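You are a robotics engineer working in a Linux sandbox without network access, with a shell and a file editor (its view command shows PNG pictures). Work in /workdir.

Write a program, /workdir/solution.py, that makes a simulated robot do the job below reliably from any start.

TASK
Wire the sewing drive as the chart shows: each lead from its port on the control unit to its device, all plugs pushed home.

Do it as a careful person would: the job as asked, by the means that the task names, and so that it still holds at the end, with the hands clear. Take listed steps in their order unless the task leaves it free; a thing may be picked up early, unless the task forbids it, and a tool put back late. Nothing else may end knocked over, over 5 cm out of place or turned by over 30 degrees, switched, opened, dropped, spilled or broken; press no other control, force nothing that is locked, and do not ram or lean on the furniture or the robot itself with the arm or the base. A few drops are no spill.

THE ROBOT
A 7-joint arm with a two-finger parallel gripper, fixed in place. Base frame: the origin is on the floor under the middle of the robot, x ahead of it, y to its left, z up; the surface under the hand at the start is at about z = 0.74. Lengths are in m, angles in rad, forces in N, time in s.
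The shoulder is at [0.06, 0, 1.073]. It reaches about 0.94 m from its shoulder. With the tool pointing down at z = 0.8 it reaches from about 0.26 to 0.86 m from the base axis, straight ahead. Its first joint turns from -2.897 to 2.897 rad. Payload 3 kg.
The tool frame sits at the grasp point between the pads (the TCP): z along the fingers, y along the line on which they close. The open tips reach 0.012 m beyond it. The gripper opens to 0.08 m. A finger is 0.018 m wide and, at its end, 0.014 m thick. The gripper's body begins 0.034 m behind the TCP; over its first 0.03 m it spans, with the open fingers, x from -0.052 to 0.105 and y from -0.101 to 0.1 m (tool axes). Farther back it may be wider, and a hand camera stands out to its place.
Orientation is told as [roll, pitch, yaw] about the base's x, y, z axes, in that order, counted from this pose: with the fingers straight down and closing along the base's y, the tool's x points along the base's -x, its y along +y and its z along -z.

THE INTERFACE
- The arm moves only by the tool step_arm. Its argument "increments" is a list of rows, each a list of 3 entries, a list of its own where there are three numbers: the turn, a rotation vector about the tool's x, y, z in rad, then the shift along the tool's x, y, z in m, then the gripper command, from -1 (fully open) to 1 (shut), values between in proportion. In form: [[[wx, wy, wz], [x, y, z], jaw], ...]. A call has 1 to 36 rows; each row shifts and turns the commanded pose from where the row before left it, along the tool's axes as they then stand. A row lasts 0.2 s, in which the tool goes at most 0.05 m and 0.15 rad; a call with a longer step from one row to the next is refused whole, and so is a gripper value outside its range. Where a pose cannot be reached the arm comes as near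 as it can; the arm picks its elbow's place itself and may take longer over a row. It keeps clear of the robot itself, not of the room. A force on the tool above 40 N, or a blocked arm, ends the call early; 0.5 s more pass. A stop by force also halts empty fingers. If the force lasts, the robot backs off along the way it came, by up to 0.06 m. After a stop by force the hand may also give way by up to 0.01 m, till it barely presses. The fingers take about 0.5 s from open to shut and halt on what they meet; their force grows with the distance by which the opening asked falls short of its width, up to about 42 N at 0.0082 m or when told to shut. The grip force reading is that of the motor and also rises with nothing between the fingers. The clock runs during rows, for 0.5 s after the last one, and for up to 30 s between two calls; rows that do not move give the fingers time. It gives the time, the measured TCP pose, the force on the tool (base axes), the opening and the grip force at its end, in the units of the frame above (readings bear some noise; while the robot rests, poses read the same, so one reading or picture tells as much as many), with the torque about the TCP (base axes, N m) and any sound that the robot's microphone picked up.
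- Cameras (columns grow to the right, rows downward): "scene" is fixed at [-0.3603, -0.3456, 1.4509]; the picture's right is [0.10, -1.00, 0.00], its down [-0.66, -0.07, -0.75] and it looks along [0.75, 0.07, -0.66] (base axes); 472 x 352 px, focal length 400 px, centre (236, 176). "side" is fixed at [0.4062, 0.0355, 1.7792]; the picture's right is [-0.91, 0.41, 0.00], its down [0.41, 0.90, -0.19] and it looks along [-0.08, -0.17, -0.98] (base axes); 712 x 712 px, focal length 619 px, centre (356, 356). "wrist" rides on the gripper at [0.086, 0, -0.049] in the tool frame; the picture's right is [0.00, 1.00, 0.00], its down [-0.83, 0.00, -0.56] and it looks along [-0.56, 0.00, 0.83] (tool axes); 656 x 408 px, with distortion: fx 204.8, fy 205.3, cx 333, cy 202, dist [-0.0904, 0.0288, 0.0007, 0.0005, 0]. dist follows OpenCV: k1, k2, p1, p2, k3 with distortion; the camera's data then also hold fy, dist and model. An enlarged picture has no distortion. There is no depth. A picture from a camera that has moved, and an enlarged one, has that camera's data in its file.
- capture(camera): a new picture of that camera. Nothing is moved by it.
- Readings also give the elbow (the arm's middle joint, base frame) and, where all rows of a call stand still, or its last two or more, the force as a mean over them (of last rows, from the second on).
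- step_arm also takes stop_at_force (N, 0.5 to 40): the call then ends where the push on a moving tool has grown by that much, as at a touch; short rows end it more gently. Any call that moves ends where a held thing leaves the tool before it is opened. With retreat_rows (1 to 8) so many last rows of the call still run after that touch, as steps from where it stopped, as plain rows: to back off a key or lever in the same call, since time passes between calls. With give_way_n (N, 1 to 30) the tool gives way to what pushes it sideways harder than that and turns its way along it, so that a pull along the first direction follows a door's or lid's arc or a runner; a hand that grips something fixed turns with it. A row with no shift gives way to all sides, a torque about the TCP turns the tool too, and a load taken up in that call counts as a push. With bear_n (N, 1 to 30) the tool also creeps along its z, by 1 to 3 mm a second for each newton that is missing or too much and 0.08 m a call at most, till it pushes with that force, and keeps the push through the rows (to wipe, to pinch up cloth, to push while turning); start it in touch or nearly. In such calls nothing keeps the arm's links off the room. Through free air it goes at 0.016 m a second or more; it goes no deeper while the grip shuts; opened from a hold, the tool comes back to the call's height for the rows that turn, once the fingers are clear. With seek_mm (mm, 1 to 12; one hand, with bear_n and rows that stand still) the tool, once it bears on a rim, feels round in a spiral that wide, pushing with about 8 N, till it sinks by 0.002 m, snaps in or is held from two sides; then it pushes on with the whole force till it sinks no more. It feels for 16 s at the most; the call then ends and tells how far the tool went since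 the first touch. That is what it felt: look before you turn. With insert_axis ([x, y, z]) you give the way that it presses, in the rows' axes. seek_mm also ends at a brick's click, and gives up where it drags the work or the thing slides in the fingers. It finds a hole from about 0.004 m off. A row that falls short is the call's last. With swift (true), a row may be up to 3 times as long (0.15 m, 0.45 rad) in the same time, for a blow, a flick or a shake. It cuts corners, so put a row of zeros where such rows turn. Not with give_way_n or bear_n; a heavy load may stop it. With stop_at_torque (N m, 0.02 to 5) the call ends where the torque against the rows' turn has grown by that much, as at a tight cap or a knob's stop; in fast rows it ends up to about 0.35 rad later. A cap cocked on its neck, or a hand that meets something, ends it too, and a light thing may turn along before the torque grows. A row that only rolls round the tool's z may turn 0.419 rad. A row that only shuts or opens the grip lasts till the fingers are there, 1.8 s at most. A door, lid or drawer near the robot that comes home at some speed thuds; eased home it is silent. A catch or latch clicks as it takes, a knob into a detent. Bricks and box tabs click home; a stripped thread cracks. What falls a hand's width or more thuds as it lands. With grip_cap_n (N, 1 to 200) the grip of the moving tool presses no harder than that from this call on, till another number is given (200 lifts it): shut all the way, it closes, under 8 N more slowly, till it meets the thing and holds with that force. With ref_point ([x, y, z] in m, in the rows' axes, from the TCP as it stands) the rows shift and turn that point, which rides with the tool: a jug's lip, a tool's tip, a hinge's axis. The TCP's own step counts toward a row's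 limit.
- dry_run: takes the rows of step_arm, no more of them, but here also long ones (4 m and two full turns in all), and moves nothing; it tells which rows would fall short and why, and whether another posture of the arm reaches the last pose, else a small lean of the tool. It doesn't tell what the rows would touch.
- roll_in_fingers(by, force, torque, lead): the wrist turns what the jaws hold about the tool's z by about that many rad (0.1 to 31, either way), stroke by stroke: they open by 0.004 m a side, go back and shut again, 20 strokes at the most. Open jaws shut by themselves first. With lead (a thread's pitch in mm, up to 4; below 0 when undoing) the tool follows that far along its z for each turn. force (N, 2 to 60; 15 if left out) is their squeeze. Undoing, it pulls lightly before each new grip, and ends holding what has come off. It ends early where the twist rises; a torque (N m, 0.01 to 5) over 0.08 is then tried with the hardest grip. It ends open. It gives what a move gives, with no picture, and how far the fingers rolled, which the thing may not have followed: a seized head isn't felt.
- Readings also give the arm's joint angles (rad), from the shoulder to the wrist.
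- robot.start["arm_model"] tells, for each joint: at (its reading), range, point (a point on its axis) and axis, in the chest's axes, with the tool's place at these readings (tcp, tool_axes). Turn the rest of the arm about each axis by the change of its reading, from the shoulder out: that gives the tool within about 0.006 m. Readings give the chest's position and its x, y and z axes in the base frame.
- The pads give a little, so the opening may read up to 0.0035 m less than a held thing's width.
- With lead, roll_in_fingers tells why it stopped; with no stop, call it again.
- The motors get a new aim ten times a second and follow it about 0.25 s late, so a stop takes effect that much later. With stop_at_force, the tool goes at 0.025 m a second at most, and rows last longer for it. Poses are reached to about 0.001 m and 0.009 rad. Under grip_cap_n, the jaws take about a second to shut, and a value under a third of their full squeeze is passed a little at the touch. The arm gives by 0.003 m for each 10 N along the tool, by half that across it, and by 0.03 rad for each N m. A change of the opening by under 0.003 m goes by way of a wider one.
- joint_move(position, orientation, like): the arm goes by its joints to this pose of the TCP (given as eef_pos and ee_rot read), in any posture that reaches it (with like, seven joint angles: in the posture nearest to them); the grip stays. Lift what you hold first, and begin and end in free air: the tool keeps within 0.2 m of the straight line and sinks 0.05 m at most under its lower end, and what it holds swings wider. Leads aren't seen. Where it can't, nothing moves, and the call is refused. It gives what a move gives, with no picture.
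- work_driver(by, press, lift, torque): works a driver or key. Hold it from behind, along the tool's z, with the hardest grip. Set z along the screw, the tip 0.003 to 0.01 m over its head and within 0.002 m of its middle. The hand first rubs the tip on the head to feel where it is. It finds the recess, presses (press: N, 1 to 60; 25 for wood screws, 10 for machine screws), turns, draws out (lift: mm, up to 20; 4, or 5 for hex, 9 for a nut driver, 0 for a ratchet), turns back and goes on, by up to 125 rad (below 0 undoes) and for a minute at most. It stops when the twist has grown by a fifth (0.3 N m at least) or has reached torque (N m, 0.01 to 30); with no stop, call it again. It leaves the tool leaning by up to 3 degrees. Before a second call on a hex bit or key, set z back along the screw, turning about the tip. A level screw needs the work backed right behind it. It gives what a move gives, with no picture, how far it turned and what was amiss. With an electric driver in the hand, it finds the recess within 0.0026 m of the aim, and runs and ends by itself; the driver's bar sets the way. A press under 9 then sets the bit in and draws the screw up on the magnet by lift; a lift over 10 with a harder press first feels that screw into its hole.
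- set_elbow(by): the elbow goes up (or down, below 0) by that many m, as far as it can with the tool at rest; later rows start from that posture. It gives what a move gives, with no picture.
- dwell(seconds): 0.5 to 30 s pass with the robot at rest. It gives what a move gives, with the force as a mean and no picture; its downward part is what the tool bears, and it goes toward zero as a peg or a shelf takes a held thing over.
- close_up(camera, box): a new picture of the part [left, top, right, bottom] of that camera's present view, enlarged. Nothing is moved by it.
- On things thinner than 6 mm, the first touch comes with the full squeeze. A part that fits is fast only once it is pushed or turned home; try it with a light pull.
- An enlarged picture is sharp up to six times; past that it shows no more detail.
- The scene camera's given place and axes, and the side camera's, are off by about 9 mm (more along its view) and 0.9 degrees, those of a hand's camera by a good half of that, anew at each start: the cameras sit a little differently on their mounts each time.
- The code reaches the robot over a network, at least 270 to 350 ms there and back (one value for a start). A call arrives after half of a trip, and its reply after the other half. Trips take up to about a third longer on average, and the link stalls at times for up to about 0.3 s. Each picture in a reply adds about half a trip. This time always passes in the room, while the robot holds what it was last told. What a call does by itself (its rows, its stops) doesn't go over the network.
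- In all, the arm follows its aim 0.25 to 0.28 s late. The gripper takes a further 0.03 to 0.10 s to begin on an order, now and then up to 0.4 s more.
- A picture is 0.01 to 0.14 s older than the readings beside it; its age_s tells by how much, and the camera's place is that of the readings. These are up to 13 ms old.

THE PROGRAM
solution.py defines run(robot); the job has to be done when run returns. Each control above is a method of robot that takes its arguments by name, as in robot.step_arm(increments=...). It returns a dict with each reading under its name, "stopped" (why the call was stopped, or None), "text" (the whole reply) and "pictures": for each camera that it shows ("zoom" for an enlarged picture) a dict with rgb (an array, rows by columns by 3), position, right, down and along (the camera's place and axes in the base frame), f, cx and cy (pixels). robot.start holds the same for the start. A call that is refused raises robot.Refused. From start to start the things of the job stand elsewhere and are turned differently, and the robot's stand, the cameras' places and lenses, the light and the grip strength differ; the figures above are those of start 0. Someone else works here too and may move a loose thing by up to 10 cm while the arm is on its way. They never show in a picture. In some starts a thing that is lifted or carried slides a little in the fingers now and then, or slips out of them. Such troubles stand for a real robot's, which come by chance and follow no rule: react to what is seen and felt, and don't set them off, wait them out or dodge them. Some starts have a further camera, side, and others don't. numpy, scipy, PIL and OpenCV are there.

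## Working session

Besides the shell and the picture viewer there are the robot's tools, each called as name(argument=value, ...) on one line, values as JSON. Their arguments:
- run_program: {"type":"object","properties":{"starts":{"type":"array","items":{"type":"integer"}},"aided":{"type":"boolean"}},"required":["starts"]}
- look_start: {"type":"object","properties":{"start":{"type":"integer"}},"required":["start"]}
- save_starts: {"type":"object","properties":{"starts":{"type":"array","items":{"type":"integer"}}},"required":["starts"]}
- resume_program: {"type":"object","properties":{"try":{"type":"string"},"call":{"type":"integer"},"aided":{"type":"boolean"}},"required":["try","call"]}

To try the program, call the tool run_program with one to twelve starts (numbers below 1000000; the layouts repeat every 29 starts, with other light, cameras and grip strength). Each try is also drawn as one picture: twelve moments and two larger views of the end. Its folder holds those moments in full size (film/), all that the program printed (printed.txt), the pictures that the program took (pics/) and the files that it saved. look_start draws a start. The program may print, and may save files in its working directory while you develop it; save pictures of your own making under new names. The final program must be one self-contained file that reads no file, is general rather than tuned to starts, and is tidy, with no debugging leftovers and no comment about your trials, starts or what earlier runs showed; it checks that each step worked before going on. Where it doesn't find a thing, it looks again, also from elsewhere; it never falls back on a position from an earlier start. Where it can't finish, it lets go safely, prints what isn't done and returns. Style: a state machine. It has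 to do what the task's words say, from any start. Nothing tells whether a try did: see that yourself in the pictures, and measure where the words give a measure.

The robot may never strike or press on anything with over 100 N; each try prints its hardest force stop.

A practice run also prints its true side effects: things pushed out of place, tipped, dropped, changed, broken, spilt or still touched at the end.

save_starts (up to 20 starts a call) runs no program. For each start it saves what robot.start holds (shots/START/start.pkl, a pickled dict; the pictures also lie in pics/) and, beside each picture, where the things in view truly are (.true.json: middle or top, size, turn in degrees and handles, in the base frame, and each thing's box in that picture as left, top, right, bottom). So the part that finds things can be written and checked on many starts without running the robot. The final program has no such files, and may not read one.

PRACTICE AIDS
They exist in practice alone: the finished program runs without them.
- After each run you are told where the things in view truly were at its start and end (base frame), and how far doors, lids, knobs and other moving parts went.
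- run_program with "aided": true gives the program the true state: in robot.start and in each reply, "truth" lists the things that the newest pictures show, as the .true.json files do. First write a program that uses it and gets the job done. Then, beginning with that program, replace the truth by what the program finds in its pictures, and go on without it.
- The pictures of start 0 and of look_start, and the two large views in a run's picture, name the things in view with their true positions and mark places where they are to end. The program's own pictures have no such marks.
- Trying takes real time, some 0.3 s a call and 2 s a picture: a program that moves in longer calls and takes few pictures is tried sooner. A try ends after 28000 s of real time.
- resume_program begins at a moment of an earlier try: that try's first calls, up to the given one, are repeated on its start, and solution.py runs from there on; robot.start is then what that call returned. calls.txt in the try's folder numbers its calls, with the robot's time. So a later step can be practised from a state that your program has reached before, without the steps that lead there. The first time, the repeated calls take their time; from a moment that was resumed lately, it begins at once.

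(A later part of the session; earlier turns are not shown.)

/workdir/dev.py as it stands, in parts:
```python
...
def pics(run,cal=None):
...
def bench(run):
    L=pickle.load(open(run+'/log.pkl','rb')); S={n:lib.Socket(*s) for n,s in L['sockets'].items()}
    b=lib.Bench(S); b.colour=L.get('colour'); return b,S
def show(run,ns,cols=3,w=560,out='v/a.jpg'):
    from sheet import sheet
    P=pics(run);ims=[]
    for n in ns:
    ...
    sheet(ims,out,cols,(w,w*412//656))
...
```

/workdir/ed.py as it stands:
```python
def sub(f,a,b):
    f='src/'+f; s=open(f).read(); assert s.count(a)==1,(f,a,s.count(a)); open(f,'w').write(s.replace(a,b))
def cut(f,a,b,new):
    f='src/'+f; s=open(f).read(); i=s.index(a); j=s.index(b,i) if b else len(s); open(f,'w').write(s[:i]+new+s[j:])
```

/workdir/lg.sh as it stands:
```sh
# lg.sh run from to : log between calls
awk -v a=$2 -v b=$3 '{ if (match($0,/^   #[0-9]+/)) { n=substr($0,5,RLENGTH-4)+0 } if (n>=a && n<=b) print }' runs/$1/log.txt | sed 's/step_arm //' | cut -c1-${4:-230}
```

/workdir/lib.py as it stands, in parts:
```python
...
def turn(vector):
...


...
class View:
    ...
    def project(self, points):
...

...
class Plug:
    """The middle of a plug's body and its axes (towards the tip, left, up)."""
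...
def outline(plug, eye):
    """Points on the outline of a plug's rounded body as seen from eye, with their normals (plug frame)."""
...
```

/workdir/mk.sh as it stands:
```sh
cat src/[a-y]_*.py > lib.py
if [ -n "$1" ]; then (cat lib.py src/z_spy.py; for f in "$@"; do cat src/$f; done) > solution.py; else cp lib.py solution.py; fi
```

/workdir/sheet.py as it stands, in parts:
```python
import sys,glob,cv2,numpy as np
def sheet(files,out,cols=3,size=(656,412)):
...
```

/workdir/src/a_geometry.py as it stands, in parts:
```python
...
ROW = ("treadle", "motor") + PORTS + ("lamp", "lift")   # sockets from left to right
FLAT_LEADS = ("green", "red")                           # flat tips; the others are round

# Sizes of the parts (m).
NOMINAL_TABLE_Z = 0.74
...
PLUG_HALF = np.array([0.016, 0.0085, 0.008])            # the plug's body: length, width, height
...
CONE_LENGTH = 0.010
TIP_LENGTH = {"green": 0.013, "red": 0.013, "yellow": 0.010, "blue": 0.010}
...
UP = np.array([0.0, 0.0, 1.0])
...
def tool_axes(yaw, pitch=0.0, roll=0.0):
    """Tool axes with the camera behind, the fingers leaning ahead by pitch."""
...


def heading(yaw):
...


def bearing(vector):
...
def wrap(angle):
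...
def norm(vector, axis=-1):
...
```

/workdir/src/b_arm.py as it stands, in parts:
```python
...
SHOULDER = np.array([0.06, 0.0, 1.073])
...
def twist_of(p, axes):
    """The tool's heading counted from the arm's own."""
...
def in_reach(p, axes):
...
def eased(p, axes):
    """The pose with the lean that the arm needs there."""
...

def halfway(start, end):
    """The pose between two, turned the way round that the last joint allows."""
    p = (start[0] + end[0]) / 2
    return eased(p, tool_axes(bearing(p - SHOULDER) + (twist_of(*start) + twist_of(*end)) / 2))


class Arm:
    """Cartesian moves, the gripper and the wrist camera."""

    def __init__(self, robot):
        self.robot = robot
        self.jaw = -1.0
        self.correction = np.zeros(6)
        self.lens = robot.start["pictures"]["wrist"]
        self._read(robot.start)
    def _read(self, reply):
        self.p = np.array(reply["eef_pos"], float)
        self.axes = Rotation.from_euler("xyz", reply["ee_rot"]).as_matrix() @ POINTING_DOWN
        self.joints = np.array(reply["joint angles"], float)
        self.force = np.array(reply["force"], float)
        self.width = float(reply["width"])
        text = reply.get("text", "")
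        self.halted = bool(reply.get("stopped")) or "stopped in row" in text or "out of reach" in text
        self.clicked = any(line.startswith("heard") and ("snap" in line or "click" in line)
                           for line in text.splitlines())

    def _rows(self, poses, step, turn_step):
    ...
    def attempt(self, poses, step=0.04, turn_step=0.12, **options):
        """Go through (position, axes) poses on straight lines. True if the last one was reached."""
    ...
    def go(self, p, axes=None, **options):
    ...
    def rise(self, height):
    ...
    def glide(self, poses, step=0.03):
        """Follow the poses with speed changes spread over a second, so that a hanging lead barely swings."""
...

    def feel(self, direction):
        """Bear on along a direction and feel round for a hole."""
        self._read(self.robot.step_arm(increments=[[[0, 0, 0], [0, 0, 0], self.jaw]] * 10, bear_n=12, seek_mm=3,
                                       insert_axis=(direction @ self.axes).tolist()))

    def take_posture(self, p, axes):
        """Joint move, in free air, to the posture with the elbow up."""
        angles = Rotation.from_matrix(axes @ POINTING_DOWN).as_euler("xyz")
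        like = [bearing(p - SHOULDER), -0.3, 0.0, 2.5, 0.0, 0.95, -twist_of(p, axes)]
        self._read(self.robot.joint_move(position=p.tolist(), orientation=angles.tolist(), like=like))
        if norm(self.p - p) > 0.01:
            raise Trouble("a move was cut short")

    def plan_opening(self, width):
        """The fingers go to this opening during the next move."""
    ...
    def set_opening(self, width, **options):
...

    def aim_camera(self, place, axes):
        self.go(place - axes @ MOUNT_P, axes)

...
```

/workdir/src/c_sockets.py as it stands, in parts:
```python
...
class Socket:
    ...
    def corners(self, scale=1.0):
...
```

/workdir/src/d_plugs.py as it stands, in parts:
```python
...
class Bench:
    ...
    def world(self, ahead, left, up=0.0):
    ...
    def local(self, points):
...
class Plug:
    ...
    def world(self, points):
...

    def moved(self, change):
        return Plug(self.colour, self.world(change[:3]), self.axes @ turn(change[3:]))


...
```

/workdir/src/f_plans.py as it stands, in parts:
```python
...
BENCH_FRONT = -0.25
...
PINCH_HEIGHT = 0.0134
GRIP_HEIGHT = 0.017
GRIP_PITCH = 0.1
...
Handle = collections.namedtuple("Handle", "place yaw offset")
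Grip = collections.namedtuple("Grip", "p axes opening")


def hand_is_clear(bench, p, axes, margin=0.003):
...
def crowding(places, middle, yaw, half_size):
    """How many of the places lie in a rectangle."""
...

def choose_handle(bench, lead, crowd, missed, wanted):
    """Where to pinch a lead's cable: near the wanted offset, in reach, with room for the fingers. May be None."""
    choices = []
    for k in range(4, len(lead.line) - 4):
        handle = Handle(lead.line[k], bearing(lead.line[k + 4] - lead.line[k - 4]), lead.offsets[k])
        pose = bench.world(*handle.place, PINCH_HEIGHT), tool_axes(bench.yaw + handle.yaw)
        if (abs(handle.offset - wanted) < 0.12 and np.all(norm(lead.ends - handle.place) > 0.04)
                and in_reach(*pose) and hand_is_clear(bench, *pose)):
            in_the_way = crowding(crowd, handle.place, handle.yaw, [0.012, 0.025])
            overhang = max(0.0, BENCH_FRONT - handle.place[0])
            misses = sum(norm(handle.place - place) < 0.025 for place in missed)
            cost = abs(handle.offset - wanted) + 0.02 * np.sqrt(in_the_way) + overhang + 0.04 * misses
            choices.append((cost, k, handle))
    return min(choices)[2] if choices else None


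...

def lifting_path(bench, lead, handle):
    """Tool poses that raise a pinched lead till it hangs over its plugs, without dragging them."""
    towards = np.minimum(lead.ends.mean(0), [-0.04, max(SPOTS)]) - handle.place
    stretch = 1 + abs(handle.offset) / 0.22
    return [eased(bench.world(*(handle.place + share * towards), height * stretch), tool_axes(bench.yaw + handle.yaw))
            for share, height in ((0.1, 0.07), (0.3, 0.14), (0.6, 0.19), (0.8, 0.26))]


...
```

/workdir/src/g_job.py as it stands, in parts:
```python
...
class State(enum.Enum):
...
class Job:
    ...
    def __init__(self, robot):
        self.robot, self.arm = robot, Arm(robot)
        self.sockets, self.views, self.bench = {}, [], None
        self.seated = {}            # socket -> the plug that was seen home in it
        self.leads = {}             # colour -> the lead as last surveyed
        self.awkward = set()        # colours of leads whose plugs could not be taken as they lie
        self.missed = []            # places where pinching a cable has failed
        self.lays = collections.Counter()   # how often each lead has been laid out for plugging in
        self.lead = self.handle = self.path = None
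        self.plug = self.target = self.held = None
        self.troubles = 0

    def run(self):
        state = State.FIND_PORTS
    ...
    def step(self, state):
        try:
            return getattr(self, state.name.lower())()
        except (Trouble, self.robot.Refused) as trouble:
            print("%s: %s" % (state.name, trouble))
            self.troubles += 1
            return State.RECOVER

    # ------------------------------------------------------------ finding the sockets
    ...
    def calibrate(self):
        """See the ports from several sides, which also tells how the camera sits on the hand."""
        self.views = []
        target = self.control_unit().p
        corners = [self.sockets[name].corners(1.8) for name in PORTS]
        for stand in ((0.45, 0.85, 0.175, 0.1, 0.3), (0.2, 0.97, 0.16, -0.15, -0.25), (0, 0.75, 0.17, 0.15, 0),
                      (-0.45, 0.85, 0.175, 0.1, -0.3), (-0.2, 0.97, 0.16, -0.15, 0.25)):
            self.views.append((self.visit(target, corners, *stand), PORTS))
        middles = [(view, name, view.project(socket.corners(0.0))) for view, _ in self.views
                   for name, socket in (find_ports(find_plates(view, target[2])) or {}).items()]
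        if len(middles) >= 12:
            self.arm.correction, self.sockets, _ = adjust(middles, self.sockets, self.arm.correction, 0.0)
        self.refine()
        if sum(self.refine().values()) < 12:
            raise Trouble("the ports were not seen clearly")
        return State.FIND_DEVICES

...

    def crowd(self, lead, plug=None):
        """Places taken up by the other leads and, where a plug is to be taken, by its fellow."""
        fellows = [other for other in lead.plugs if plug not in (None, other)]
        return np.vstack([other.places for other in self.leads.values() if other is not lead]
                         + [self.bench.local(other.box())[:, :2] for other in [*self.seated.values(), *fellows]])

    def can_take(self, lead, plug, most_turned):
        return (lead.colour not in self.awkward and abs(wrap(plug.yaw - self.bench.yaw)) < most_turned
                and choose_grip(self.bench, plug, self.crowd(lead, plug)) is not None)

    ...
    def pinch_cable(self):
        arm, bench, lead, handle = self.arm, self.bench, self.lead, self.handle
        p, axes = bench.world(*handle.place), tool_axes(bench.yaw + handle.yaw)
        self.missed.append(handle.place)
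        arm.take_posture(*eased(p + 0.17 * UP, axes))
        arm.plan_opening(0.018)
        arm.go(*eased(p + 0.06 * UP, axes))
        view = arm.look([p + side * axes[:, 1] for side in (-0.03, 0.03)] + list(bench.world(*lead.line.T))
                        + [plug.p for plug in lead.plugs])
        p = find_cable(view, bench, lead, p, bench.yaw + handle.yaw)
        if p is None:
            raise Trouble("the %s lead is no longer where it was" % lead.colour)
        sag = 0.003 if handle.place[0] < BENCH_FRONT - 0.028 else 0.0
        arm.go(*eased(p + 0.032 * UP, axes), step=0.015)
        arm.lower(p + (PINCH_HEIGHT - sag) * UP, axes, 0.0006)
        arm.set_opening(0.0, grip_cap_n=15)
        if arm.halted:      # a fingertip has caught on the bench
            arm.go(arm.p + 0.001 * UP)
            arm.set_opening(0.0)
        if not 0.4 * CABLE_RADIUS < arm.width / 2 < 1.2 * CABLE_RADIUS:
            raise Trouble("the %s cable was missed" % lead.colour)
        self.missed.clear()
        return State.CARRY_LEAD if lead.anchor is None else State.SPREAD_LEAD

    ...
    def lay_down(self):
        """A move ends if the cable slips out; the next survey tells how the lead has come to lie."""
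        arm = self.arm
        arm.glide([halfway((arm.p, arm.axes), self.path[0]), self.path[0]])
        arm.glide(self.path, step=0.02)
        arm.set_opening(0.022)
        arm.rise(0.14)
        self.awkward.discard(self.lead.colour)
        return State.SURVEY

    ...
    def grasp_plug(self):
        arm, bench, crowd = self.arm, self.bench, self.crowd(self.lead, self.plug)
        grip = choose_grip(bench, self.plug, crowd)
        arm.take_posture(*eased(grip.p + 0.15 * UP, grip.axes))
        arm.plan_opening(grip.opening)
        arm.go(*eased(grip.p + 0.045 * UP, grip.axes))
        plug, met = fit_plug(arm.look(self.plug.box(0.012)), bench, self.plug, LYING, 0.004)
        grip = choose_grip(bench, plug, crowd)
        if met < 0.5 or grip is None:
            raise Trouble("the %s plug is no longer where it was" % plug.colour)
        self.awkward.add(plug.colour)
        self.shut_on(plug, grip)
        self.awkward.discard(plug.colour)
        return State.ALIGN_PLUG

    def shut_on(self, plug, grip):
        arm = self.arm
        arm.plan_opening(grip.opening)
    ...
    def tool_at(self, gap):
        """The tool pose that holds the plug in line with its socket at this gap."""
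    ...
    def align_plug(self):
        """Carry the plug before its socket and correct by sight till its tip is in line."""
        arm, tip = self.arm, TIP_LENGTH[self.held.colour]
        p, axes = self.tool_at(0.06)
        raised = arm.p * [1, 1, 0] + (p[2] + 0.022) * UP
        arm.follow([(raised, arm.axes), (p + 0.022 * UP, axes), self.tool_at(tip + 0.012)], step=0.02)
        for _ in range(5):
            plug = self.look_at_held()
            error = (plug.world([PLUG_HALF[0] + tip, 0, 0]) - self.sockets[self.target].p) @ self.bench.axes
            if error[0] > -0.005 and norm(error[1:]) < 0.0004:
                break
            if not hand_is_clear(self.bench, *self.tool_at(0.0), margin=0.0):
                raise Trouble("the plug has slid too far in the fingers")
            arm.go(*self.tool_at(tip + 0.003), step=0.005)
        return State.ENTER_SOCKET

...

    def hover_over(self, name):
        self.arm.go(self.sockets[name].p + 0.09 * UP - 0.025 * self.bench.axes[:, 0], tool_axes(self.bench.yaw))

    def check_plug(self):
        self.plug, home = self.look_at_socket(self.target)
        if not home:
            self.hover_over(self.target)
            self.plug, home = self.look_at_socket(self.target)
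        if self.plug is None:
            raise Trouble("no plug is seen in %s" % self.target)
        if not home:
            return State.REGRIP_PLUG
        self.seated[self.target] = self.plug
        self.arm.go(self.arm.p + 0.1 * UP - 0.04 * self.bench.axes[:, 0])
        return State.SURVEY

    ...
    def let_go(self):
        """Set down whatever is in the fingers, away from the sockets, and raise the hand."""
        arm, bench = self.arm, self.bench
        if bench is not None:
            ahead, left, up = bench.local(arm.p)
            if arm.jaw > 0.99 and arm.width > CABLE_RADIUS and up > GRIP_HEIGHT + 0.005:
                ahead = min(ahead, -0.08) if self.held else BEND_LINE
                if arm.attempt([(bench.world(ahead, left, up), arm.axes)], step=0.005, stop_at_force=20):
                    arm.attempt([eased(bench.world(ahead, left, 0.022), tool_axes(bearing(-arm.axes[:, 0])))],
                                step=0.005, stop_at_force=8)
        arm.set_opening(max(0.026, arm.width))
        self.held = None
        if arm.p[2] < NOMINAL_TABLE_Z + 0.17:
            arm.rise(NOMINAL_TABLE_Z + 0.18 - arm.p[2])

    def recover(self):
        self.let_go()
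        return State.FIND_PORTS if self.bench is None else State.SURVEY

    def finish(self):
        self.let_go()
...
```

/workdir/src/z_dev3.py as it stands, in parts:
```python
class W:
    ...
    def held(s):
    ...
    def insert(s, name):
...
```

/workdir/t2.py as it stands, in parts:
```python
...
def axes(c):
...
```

```bash
cd /workdir; cat > /tmp/e1.py <<'EOF'
from ed import *
# 1. travel in legs
cut('b_arm.py','def halfway','class Arm','''def between(start, end, share):
    """A pose on the way from one to another, turned the way round that the last joint allows."""
    p = start[0] + share * (end[0] - start[0])
    twist = twist_of(*start) + share * (twist_of(*end) - twist_of(*start))
    return eased(p, tool_axes(bearing(p - SHOULDER) + twist))


''')
sub('b_arm.py','''    def feel(self, direction):''','''    def travel(self, p, axes):
        """Glide through free air in legs, since the elbow drifts sideways and has to be brought back up."""
        start = self.p, self.axes
        legs = 1 + int(abs(wrap(bearing(p - SHOULDER) - bearing(self.p - SHOULDER))) / 0.8)
        for leg in range(legs):
            self.raise_elbow()
            self.glide([between(start, (p, axes), (leg + share) / legs) for share in (0.5, 1.0)])
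        self.raise_elbow()

    def raise_elbow(self):
        if abs(self.joints[2]) > 0.35:
            self.take_posture(self.p, self.axes)

    def feel(self, direction):''')
sub('b_arm.py','''        self.clicked = any(line.startswith("heard") and ("snap" in line or "click" in line)
                           for line in text.splitlines())
''','')
sub('b_arm.py','''        if norm(self.p - p) > 0.01:
            raise''','''        if self.halted or norm(self.p - p) > 0.01:
            raise''')
sub('a_geometry.py','''FLAT_LEADS = ("green", "red")                           # flat tips; the others are round
''','')
sub('b_arm.py','''    def aim_camera(self''','''    def release(self, height):
        """Open a little, and once the fingers are above what they held, fully while rising on."""
        self.set_opening(max(0.024, self.width))
        self.rise(0.03)
        self.plan_opening(0.08)
        self.rise(height - 0.03)

    def aim_camera(self''')
# 2, 3
cut('g_job.py','''        arm.glide([halfway((arm.p''','''        self.awkward.discard(self.lead.colour)''','''        arm.travel(*self.path[0])
        arm.glide(self.path[:-1] or self.path, step=0.02)
        arm.attempt(self.path[-1:], step=0.005, stop_at_force=4)
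        arm.release(0.14)
''')
cut('g_job.py','''        arm.set_opening(max(0.026, arm.width))''','''    def recover''','''        self.held = None
        arm.release(max(0.04, NOMINAL_TABLE_Z + 0.18 - arm.p[2]))

''')
# 4
sub('f_plans.py','''Grip = collections.namedtuple("Grip", "p axes opening")''','''Grip = collections.namedtuple("Grip", "p axes opening")
Crowd = collections.namedtuple("Crowd", "cables plugs")''')
cut('f_plans.py','def choose_handle','def lifting_path','''def overhang(handle):
    """How far a handle lies beyond the bench's front edge, and whether the open fingers do so too."""
    beyond = max(0.0, BENCH_FRONT - handle.place[0])
    return beyond, beyond > 0.004 + np.abs(heading(handle.yaw)[:2]) @ [0.009, 0.023]


def choose_handle(bench, lead, crowd, missed, wanted):
    """Where to pinch a lead's cable: near the wanted offset, in reach, with room for the fingers. May be None."""
    choices = []
    for k in range(4, len(lead.line) - 4):
        handle = Handle(lead.line[k], bearing(lead.line[k + 4] - lead.line[k - 4]), lead.offsets[k])
        pose = bench.world(*handle.place, PINCH_HEIGHT), tool_axes(bench.yaw + handle.yaw)
        if (abs(handle.offset - wanted) < 0.12 and np.all(norm(lead.ends - handle.place) > 0.04)
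                and in_reach(*pose) and hand_is_clear(bench, *pose)):
            in_the_way = crowding(np.vstack(crowd), handle.place, handle.yaw, [0.012, 0.025])
            beyond, fingers_free = overhang(handle)
            misses = sum(norm(handle.place - place) < 0.025 for place in missed)
            cost = (abs(handle.offset - wanted) + 0.02 * np.sqrt(in_the_way) + 0.04 * misses
                    + beyond + 0.05 * (beyond > 0.012 and not fingers_free))
            choices.append((cost, k, handle))
    return min(choices)[2] if choices else None


def choose_grip(bench, plug, crowd):
    """How to take a lying plug with the hand clear of all else, or None. The jaws straighten a skewed plug."""
    for skew in (0.0, 0.15, -0.15, 0.3, -0.3, 0.45, -0.45, 0.6, -0.6):
        p = plug.world([-0.002 - 0.005 * abs(skew), 0, 0]) * [1, 1, 0] + (bench.z + GRIP_HEIGHT) * UP
        grip = Grip(p, tool_axes(plug.yaw + skew, GRIP_PITCH), 0.026 + 0.027 * abs(skew))
        middle, yaw = bench.local(p)[:2], plug.yaw + skew - bench.yaw
        if (crowding(crowd.cables, middle, yaw, [0.01, grip.opening / 2 + 0.003]) < 5
                and not crowding(crowd.plugs, middle, yaw, [0.012, grip.opening / 2 + 0.017])
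                and in_reach(p, grip.axes) and hand_is_clear(bench, p, grip.axes)):
            return grip
    return None


''')
cut('g_job.py','    def crowd(self','    def can_take','''    def crowd(self, lead, plug=None):
        """Places taken up by the other leads, and by all plugs but the given one."""
        plugs = [other for any_lead in self.leads.values() for other in any_lead.plugs if other is not plug]
        footprints = [other.footprint() for other in plugs + list(self.seated.values())]
        return Crowd(np.vstack([other.places for other in self.leads.values() if other is not lead]),
                     self.bench.local(np.reshape(footprints, (-1, 3)))[:, :2])

''')
sub('d_plugs.py','''    def moved(self''','''    def footprint(self):
        """Points along both sides of the body and at the ends of the cone and the tip."""
        length, width, _ = PLUG_HALF
        return self.world([(along, across, 0) for along in np.linspace(-length, length, 5) for across in (-width, width)]
                          + [(-length - CONE_LENGTH, 0, 0), (length + TIP_LENGTH[self.colour], 0, 0)])

    def moved(self''')
# 5
sub('g_job.py','''        self.awkward.discard(plug.colour)
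        return State.ALIGN_PLUG''','''        self.awkward.discard(plug.colour)
        behind = arm.p - 0.025 * heading(bearing(-arm.axes[:, 0])) + 0.004 * UP
        if in_reach(behind, arm.axes) and hand_is_clear(bench, behind, arm.axes):
            arm.go(behind, step=0.015)      # draws the tip out from under any cable
        return State.ALIGN_PLUG''')
# 6
sub('g_job.py','''        self.plug = self.target = self.held = None
''','''        self.plug = self.target = self.held = None
        self.unchecked = False      # a plug may have been left in the target socket
''')
sub('g_job.py','''        arm, tip = self.arm, TIP_LENGTH[self.held.colour]
        arm.attempt([self.tool_at(tip - 0.005)]''','''        arm, tip = self.arm, TIP_LENGTH[self.held.colour]
        self.unchecked = True
        arm.attempt([self.tool_at(tip - 0.005)]''')
sub('g_job.py','''    def check_plug(self):
        self.plug, home''','''    def check_plug(self):
        self.unchecked = False
        self.plug, home''')
sub('g_job.py','''        self.troubles += 1
        p = self.plug.world''','''        self.troubles += 1
        self.unchecked = True
        p = self.plug.world''')
sub('g_job.py','''        self.let_go()
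        return State.FIND_PORTS if self.bench is None else State.SURVEY''','''        self.let_go()
        if self.unchecked:
            return State.CHECK_PLUG
        return State.FIND_PORTS if self.bench is None else State.SURVEY''')
sub('g_job.py','''    def hover_over(self, name):
''','''    def hover_over(self, name):
        self.arm.raise_elbow()
''')
# 7
sub('g_job.py','''        sag = 0.003 if handle.place[0] < BENCH_FRONT - 0.028 else 0.0''','''        sag = 0.004 if overhang(handle)[1] else 0.0''')
# calibration
sub('g_job.py','corners(1.8)','corners(2.6)')
sub('g_job.py','if len(middles) >= 12:','if len(middles) >= 8:')
EOF
python3 /tmp/e1.py && sh mk.sh z_dev5.py && python3 -c "import lib"; grep -n "close_up\|STATE" runs/018_start14/log.txt | head -60; cat /tmp/cal3.py
```

```text
2:STATE FIND_PORTS 0
4:   #2 close_up wrist
5:STATE CALIBRATE 2
7:   #4 close_up wrist
9:   #6 close_up wrist
11:   #8 close_up wrist
13:   #10 close_up wrist
15:   #12 close_up wrist
16:STATE FIND_DEVICES 12
18:   #14 close_up wrist
20:   #16 close_up wrist
22:STATE SURVEY 17
24:   #19 close_up wrist
25:   #20 close_up wrist
30:STATE CHOOSE 20
33:STATE PINCH_CABLE 20
36:   #23 close_up wrist
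42:STATE CARRY_LEAD 28
48:STATE SURVEY 33
50:   #35 close_up wrist
51:   #36 close_up wrist
56:STATE CHOOSE 36
59:STATE PINCH_CABLE 36
62:   #39 close_up wrist
68:STATE CARRY_LEAD 44
74:STATE SURVEY 49
76:   #51 close_up wrist
77:   #52 close_up wrist
82:STATE CHOOSE 52
85:STATE PINCH_CABLE 52
88:   #55 close_up wrist
94:STATE CARRY_LEAD 60
100:STATE SURVEY 65
102:   #67 close_up wrist
103:   #68 close_up wrist
108:STATE CHOOSE 68
111:STATE PINCH_CABLE 68
114:   #71 close_up wrist
119:STATE CARRY_LEAD 75
125:STATE SURVEY 80
127:   #82 close_up wrist
128:   #83 close_up wrist
133:STATE CHOOSE 83
136:STATE PINCH_CABLE 83
139:   #86 close_up wrist
144:STATE CARRY_LEAD 90
150:STATE SURVEY 95
152:   #97 close_up wrist
153:   #98 close_up wrist
158:STATE CHOOSE 98
161:STATE PINCH_CABLE 98
164:   #101 close_up wrist
170:STATE CARRY_LEAD 106
176:STATE SURVEY 111
178:   #113 close_up wrist
179:   #114 close_up wrist
184:STATE CHOOSE 114
187:STATE PINCH_CABLE 114
190:   #117 close_up wrist
195:STATE CARRY_LEAD 121
import sys,glob; sys.path.insert(0,'/workdir')
import dev,lib,numpy as np
from lib import *
from multiprocessing import Pool
def f(r):
    P=dev.pics(r,np.zeros(6)); z=0.776; ns=sorted(P)[:6]
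    S=find_ports(find_plates(P[ns[0]],z)); cal=np.zeros(6)
    if not S: return r+' none'
    mid=[(P[n],k,P[n].project(s.corners(0.0))) for n in ns[1:] for k,s in (find_ports(find_plates(P[n],z)) or {}).items()]
    cal,S,e=adjust(mid,S,cal,0.0); o='%s %d %s'%(r[5:],len(mid),(cal*1e3).round(1))
    for _ in range(2):
        sg=[(P[n],k,measure_plate(P[n],S[k],0.003)) for n in ns[1:] for k in PORTS]; sg=[s for s in sg if s[2] is not None]
        cal,S,e=adjust(sg,S,cal); o+=' %d'%(e<1.5).sum()
    return o+' %s z %.1f'%((cal*1e3).round(1),S['A'].p[2]*1e3)
print('\n'.join(Pool(8).map(f,sorted(glob.glob('runs/018*')+glob.glob('runs/014*')))))
```

```bash
cd /workdir; python3 /tmp/cal3.py; python3 -c "
import dev
dev.show('runs/018_start14',[2,4,6,8,10,12],3,620)"; grep -n "fit\|truth\|take\|TROUBLE" runs/018_start14/log.txt | tail -60 | cut -c1-160
```

```text
014_start0 16 [-3.1  0.1 -8.3 -2.2 -3.2  5.1] 14 16 [-4.  -0.7 -9.3 -3.3  2.2  4.4] z 776.0
014_start6 16 [-5.5 -0.   2.4  0.7  3.1 -4. ] 16 18 [-5.5  0.1  1.1 -0.   2.6 -2.9] z 776.1
014_start8 12 [ -1.1   5.9   1.8 -11.   -6.6   9.4] 12 14 [ -0.6   3.1   1.4 -10.8  -5.8   6.2] z 776.0
018_start10 20 [ 1.7  0.2  3.6  6.8 -0.   2.4] 19 19 [ 1.9 -0.   2.4  5.9 -1.3  2. ] z 775.7
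018_start11 20 [  4.   -8.1  -0.3  -2.   -1.1 -14.5] 18 18 [  5.8  -8.2  -1.5  -2.5 -11.9 -13.7] z 775.8
018_start12 20 [-5.1  0.1  1.3  4.  -3.9  3.5] 18 18 [-4.7  0.2  0.1  4.2 -6.   3.3] z 776.2
018_start13 20 [-0.6 -0.1  0.6  2.   0.9  4.1] 20 20 [-0.9 -0.3 -0.6  0.5  2.8  3.6] z 776.2
018_start14 12 [ -1.    7.2  -4.5 -15.9  -3.4   1.1] 12 12 [ -1.9   3.3  -4.4 -15.5   1.6   0.6] z 776.2
018_start15 20 [ 2.2 -1.3  7.3  7.5 -0.4  7.5] 19 19 [ 1.4 -1.2  6.   7.1  4.7  7.3] z 775.8
018_start16 16 [-2.7  0.1 -1.7  1.8  0.1  3.5] 19 19 [-2.3 -0.  -3.  -0.2 -2.6  2.6] z 775.6
018_start17 20 [-5.4 -2.9 -0.1 -2.5  3.9 -2.5] 18 18 [-5.1 -3.5 -1.2 -3.8  1.9 -2.1] z 775.5
018_start18 20 [ 0.  -0.5  8.3  3.5  3.3 -3.4] 18 18 [-0.3 -0.3  6.9  4.5  5.7 -3.5] z 775.8
018_start19 20 [ 1.9 -0.7  7.6  9.7  1.9 -3.2] 18 18 [ 2.2 -0.6  6.3  9.3 -0.1 -3.6] z 775.6
018_start20 20 [ 1.6  0.5  3.3  6.   3.7 -3.6] 18 18 [ 1.4  0.1  2.1  3.5  4.6 -4.2] z 775.8
018_start21 20 [  4.4  -3.2  -5.1  -2.4   2.4 -14.8] 18 18 [  5.7  -2.9  -6.3  -0.9  -5.2 -14. ] z 775.8
495:    fit blue met 0.76 at [-28.3 -66.5  36.3] d [-0. -0.  0.] rot [ 0.   -0.01  0.  ]
496:      truth [-24.3 -66.4  34. ] 94
499:    fit blue met 0.76 at [-28.4 -66.3  36.5] d [0. 0. 0.] rot [-0.    -0.001  0.001]
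500:      truth [-24.3 -66.4  34. ] 94
503:    fit blue met 0.76 at [-28.4 -65.8  36.1] d [0.  0.  0.1] rot [-0.001 -0.007 -0.004]
504:      truth [-25.  -65.6  34. ] 94
508:TROUBLE ENTER_SOCKET the blue plug does not enter D
521:    take blue D
526:    fit blue met 0.92 at [-69.8 -65.8   7.8] d [-1.   1.3 -0.2] rot [-0.004  0.012  0.598]
527:      truth [-71.  -66.3   9. ] 88
535:    fit blue met 0.87 at [-37.3 -68.2  37.2] d [-0.2 -0.2  0.6] rot [0.005 0.007 0.005]
536:      truth [-38.5 -67.8  37. ] 89
539:    fit blue met 0.85 at [-30.1 -65.2  35.1] d [-0.  0.  0.] rot [ 0.001  0.001 -0.005]
540:      truth [-31.4 -64.9  35. ] 90
543:    fit blue met 0.87 at [-28.2 -66.6  36.1] d [-0.1  0.   0. ] rot [0.002 0.002 0.005]
544:      truth [-28.6 -66.3  36. ] 90
547:    fit blue met 0.87 at [-28.8 -65.8  36.1] d [ 0. -0. -0.] rot [ 0.002  0.    -0.004]
548:      truth [-29.3 -65.6  36. ] 90
559:    fit blue met 0.93 at [-16.3 -66.3  36.1] d [-0.6 -0.3  0.1] rot [0.003 0.025 0.005]
560:      truth [-16.5 -65.7  36. ] 89
569:    take green treadle
574:    fit green met 0.92 at [-76.4 288.6   7.7] d [ 0.9 -0.6 -0.2] rot [-0.     0.004 -0.377]
575:      truth [-75.6 288.    8. ] 90
583:    fit green met 0.87 at [-40.8 275.5  36. ] d [-0.6 -0.1  0.1] rot [ 0.001 -0.007  0.002]
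584:      truth [-40.2 275.2  36. ] 90
587:    fit green met 0.87 at [-33.2 274.6  36.2] d [-0.1 -0.   0.1] rot [ 0.001 -0.004  0.003]
588:      truth [-32.4 274.5  36. ] 90
591:    fit green met 0.87 at [-31.4 274.8  36. ] d [-0.  0.  0.] rot [ 0.001  0.009 -0.006]
592:      truth [-30.3 275.2  36. ] 89
595:    fit green met 0.87 at [-31.7 275.   36. ] d [ 0.  0. -0.] rot [ 0.002 -0.004  0.002]
596:      truth [-30.3 275.2  36. ] 90
606:    fit green met 0.93 at [-15.7 274.9  35.9] d [ 0.3 -0.1 -0.1] rot [-0.011  0.021  0.005]
607:      truth [-14.8 275.2  36. ] 90
615:    take green A
620:    fit green met 0.92 at [-80.8 233.9   7.6] d [ 0.1 -0.3 -0.3] rot [-0.005  0.004  1.048]
621:      truth [-80.6 234.9   8. ] 90
629:    fit green met 0.76 at [-38.2  67.6  39.5] d [1.7 0.  2.6] rot [-0.002  0.046  0.005]
630:      truth [-33.4  67.3  38. ] 90
633:    fit green met 0.76 at [-31.9  66.1  34.9] d [ 0. -0. -0.] rot [-0.002  0.001 -0.001]
634:      truth [-27.   65.2  33. ] 93
637:    fit green met 0.76 at [-31.7  65.9  35.9] d [-0. -0. -0.] rot [-0.004  0.    -0.   ]
638:      truth [-27.   65.2  34. ] 93
649:    fit green met 0.93 at [-16.5  66.   35.5] d [-0.2  0.  -0.5] rot [-0.011 -0.018 -0.004]
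650:      truth [-15.   65.9  35. ] 92
660:    fit green met 0.92 at [-15.5 275.   35.8] d [ 0.5  0.  -0.2] rot [-0.009  0.009  0.007]
661:      truth [-14.8 275.2  36. ] 90
664:    fit red met 0.92 at [-15.3 174.9  35.3] d [ 0.1 -0.1 -0.7] rot [0.002 0.005 0.011]
665:      truth [-14.9 174.8  36. ] 89
668:    fit green met 0.92 at [-15.9  66.   35.5] d [ 0.4  0.  -0.5] rot [-0.01  -0.005 -0.002]
669:      truth [-15.   65.9  35. ] 92
672:    fit yellow met 0.93 at [-15.2  21.7  35. ] d [ 0.9 -0.3 -1. ] rot [-0.002  0.005  0.01 ]
673:      truth [-16.4  22.   36. ] 90
676:    fit red met 0.92 at [-15.6 -21.5  35.1] d [ 0.4  0.5 -0.9] rot [-0.007  0.004 -0.006]
677:      truth [-15.1 -21.8  36. ] 90
680:    fit blue met 0.93 at [-15.9 -66.1  36.2] d [-0.1 -0.1  0.2] rot [0.001 0.01  0.003]
681:      truth [-16.5 -65.7  36. ] 89
684:    fit yellow met 0.93 at [ -15.5 -160.    34.9] d [ 1.   0.2 -1.1] rot [ 0.002 -0.002  0.003]
685:      truth [ -17.3 -159.7   36. ] 90
688:    fit blue met 0.93 at [ -16.7 -264.9   35.5] d [-0.7  0.1 -0.5] rot [ 0.015 -0.01  -0.002]
689:      truth [ -17.4 -264.3   35. ] 92
```

View /workdir/v/a.jpg

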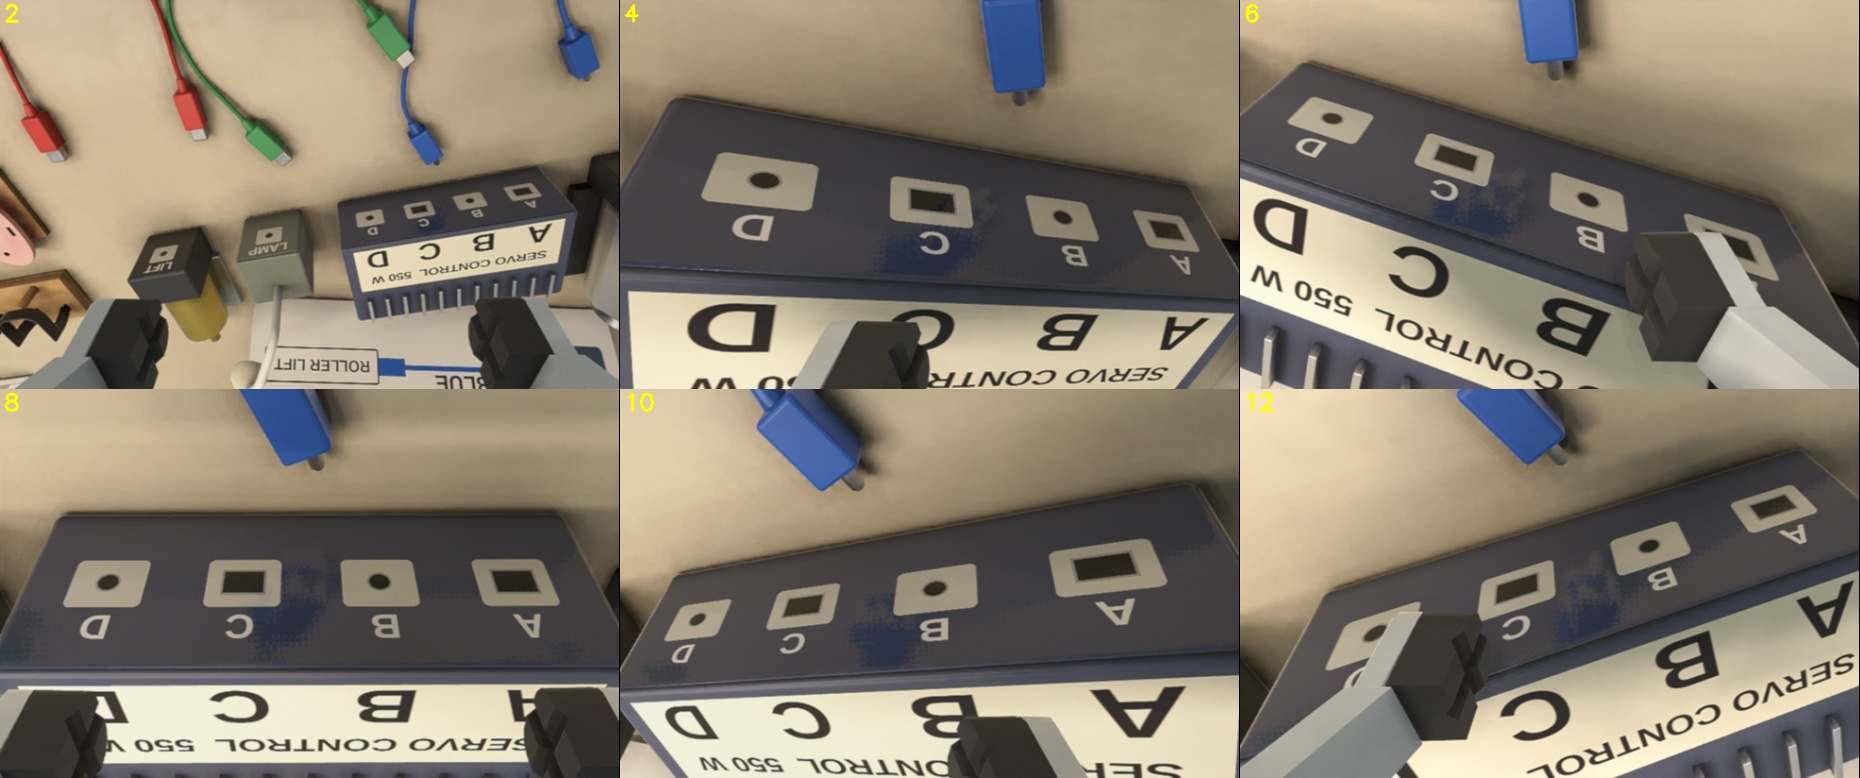

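```bash
cd /workdir; sh lg.sh 018_start14 280 292 200 | head -5; sed -n 616,640p runs/018_start14/log.txt | cut -c1-200; sed -n 478,500p runs/018_start14/log.txt | cut -c1-200
```

```text
   #280 t=592.8 p=[0.4041, 0.3106, 0.7831] q=[0.72, 0.38, 0.01, 2.57, 0.01, 0.06, -0.06] F=[0.9, -2.1, 4.0] w=0.0164 
   #281 close_up wrist
    fit blue met 0.76 at [-28.4 -65.8  36.1] d [0.  0.  0.1] rot [-0.001 -0.007 -0.004]
      truth [-25.  -65.6  34. ] 94
STATE ENTER_SOCKET 281
STATE GRASP_PLUG 339
   #340 joint_move t=700.7 p=[0.1603, 0.4858, 0.9068] q=[1.32, 0.09, 0.04, 2.48, 0.01, 0.48, -0.06] F=[-0.3, 0.4, 0.9] w=0.0263 
   #341 step_arm t=702.7 p=[0.1615, 0.4865, 0.8022] q=[1.33, 0.37, 0.03, 2.46, -0.04, 0.22, -0.04] F=[0.4, 0.8, -0.3] w=0.0394 
   #342 close_up wrist
    fit green met 0.92 at [-80.8 233.9   7.6] d [ 0.1 -0.3 -0.3] rot [-0.005  0.004  1.048]
      truth [-80.6 234.9   8. ] 90
   #343 step_arm t=705.2 p=[0.1603, 0.4851, 0.7725] q=[1.34, 0.45, 0.02, 2.44, -0.03, 0.15, 0.01] F=[-0.7, 0.0, 0.3] w=0.0394 
   #344 step_arm t=707.3 p=[0.16, 0.4854, 0.7625] q=[1.34, 0.48, 0.02, 2.43, -0.03, 0.13, 0.01] F=[0.3, 0.2, 0.3] w=0.0394 
   #345 step_arm t=708.8 p=[0.1602, 0.486, 0.7563] q=[1.35, 0.5, 0.02, 2.42, -0.04, 0.13, 0.0] F=[0.0, -0.1, 0.9] w=0.0394 
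   #346 step_arm t=710.2 p=[0.1602, 0.4861, 0.7564] q=[1.35, 0.5, 0.02, 2.42, -0.04, 0.13, 0.0] F=[0.9, -0.8, -0.2] w=0.0165 ['mean force: [0.0, 0.06, -0.06]']
STATE ALIGN_PLUG 346
   #347 step_arm t=714.6 p=[0.303, 0.3982, 0.7854] q=[1.19, 0.37, -0.13, 2.54, 0.14, 0.13, 0.14] F=[0.3, -0.4, 0.7] w=0.0165 
   #348 close_up wrist
    fit green met 0.76 at [-38.2  67.6  39.5] d [1.7 0.  2.6] rot [-0.002  0.046  0.005]
      truth [-33.4  67.3  38. ] 90
   #349 step_arm t=717.1 p=[0.3083, 0.4017, 0.7809] q=[1.19, 0.4, -0.13, 2.54, 0.15, 0.06, 0.14] F=[0.2, 0.3, -1.3] w=0.0165 
   #350 close_up wrist
    fit green met 0.76 at [-31.9  66.1  34.9] d [ 0. -0. -0.] rot [-0.002  0.001 -0.001]
      truth [-27.   65.2  33. ] 93
   #351 step_arm t=718.8 p=[0.3083, 0.4017, 0.7819] q=[1.19, 0.4, -0.13, 2.54, 0.15, 0.06, 0.14] F=[0.3, 0.1, -0.4] w=0.0165 
   #352 close_up wrist
    fit green met 0.76 at [-31.7  65.9  35.9] d [-0. -0. -0.] rot [-0.004  0.    -0.   ]
      truth [-27.   65.2  34. ] 93
STATE ENTER_SOCKET 352
   #353 step_arm t=721.9 p=[0.3122, 0.4052, 0.7824] q=[1.16, 0.4, -0.11, 2.53, 0.15, 0.07, 0.13] F=[-3.9, -0.7, -1.5] w=0.0165 
    fit blue met 0.71 at [ -73.8 -226.1    7.8] d [-0.8 -1.3 -0.2] rot [ 0.001  0.002 -0.807]
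      truth [ -74.7 -225.4    8. ] 90
   #268 step_arm t=576.0 p=[0.4866, 0.1712, 0.7716] q=[0.5, 0.41, -0.08, 2.55, 0.18, 0.08, -0.03] F=[0.2, 0.2, 0.9] w=0.0362 
   #269 step_arm t=578.1 p=[0.4868, 0.1696, 0.7619] q=[0.48, 0.44, -0.06, 2.54, 0.19, 0.06, -0.04] F=[0.6, 0.3, 1.2] w=0.0362 
   #270 step_arm t=579.4 p=[0.4861, 0.1695, 0.758] q=[0.48, 0.45, -0.05, 2.54, 0.19, 0.06, -0.04] F=[0.5, 0.5, 0.7] w=0.0362 
   #271 step_arm t=580.9 p=[0.4862, 0.1694, 0.7582] q=[0.48, 0.45, -0.06, 2.54, 0.19, 0.06, -0.04] F=[0.2, 0.1, 0.5] w=0.0164 ['mean force: [0.56, -0.19, 0.98]']
STATE ALIGN_PLUG 271
   #272 step_arm t=585.0 p=[0.3991, 0.3075, 0.7848] q=[0.73, 0.36, 0.01, 2.57, 0.01, 0.12, -0.06] F=[-0.1, 0.3, -0.5] w=0.0164 
   #273 close_up wrist
    fit blue met 0.76 at [-34.6 -64.8  37.6] d [2.  0.  3.2] rot [-0.001  0.038  0.   ]
      truth [-30.7 -64.2  35. ] 91
   #274 step_arm t=587.4 p=[0.4033, 0.3092, 0.7837] q=[0.72, 0.37, 0.02, 2.57, 0.01, 0.08, -0.07] F=[-0.6, -0.1, 1.0] w=0.0164 
   #275 close_up wrist
    fit blue met 0.76 at [-30.  -66.3  36.8] d [ 0. -0.  0.] rot [-0.     0.005  0.   ]
      truth [-25.7 -66.4  34. ] 93
   #276 step_arm t=589.2 p=[0.4044, 0.3103, 0.7831] q=[0.71, 0.38, 0.02, 2.57, 0.01, 0.05, -0.07] F=[-1.9, -1.6, 3.0] w=0.0164 
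   #277 close_up wrist
    fit blue met 0.76 at [-28.3 -66.5  36.3] d [-0. -0.  0.] rot [ 0.   -0.01  0.  ]
      truth [-24.3 -66.4  34. ] 94
   #278 step_arm t=591.0 p=[0.4044, 0.3103, 0.7835] q=[0.72, 0.37, 0.02, 2.57, 0.01, 0.07, -0.07] F=[-0.5, -1.1, 3.3] w=0.0164 
   #279 close_up wrist
    fit blue met 0.76 at [-28.4 -66.3  36.5] d [0. 0. 0.] rot [-0.    -0.001  0.001]
      truth [-24.3 -66.4  34. ] 94
```

```bash
cd /workdir; cat > /tmp/held.py <<'EOF'
import sys; sys.path.insert(0,'/workdir')
import dev,lib,cv2,numpy as np
from lib import *
from sheet import sheet
run='runs/018_start14'; P=dev.pics(run); b,S=dev.bench(run); ims=[]
for n,c,at,pit in ((348,'green',(-38.2,67.6,39.5),0.046),(348,'green',(-34.7,67.5,37.8),0.0),(273,'blue',(-34.6,-64.8,37.6),0.038),(273,'blue',(-29.7,-64.4,35),0.0)):
    v=P[n]; pl=Plug(c,b.world(*np.array(at)/1e3),b.axes@turn([0,pit,0])); im=cv2.resize(v.rgb[...,::-1],None,fx=1.5,fy=1.5)
    pts,_=outline(pl,v.p)
    for q in v.project(pl.world(pts)): cv2.circle(im,(int(q[0]*1.5),int(q[1]*1.5)),1,(0,255,255),-1)
    ims.append(im)
sheet(ims,'v/a.jpg',2,(900,560))
EOF
python3 /tmp/held.py
```

```text
(no output)
```

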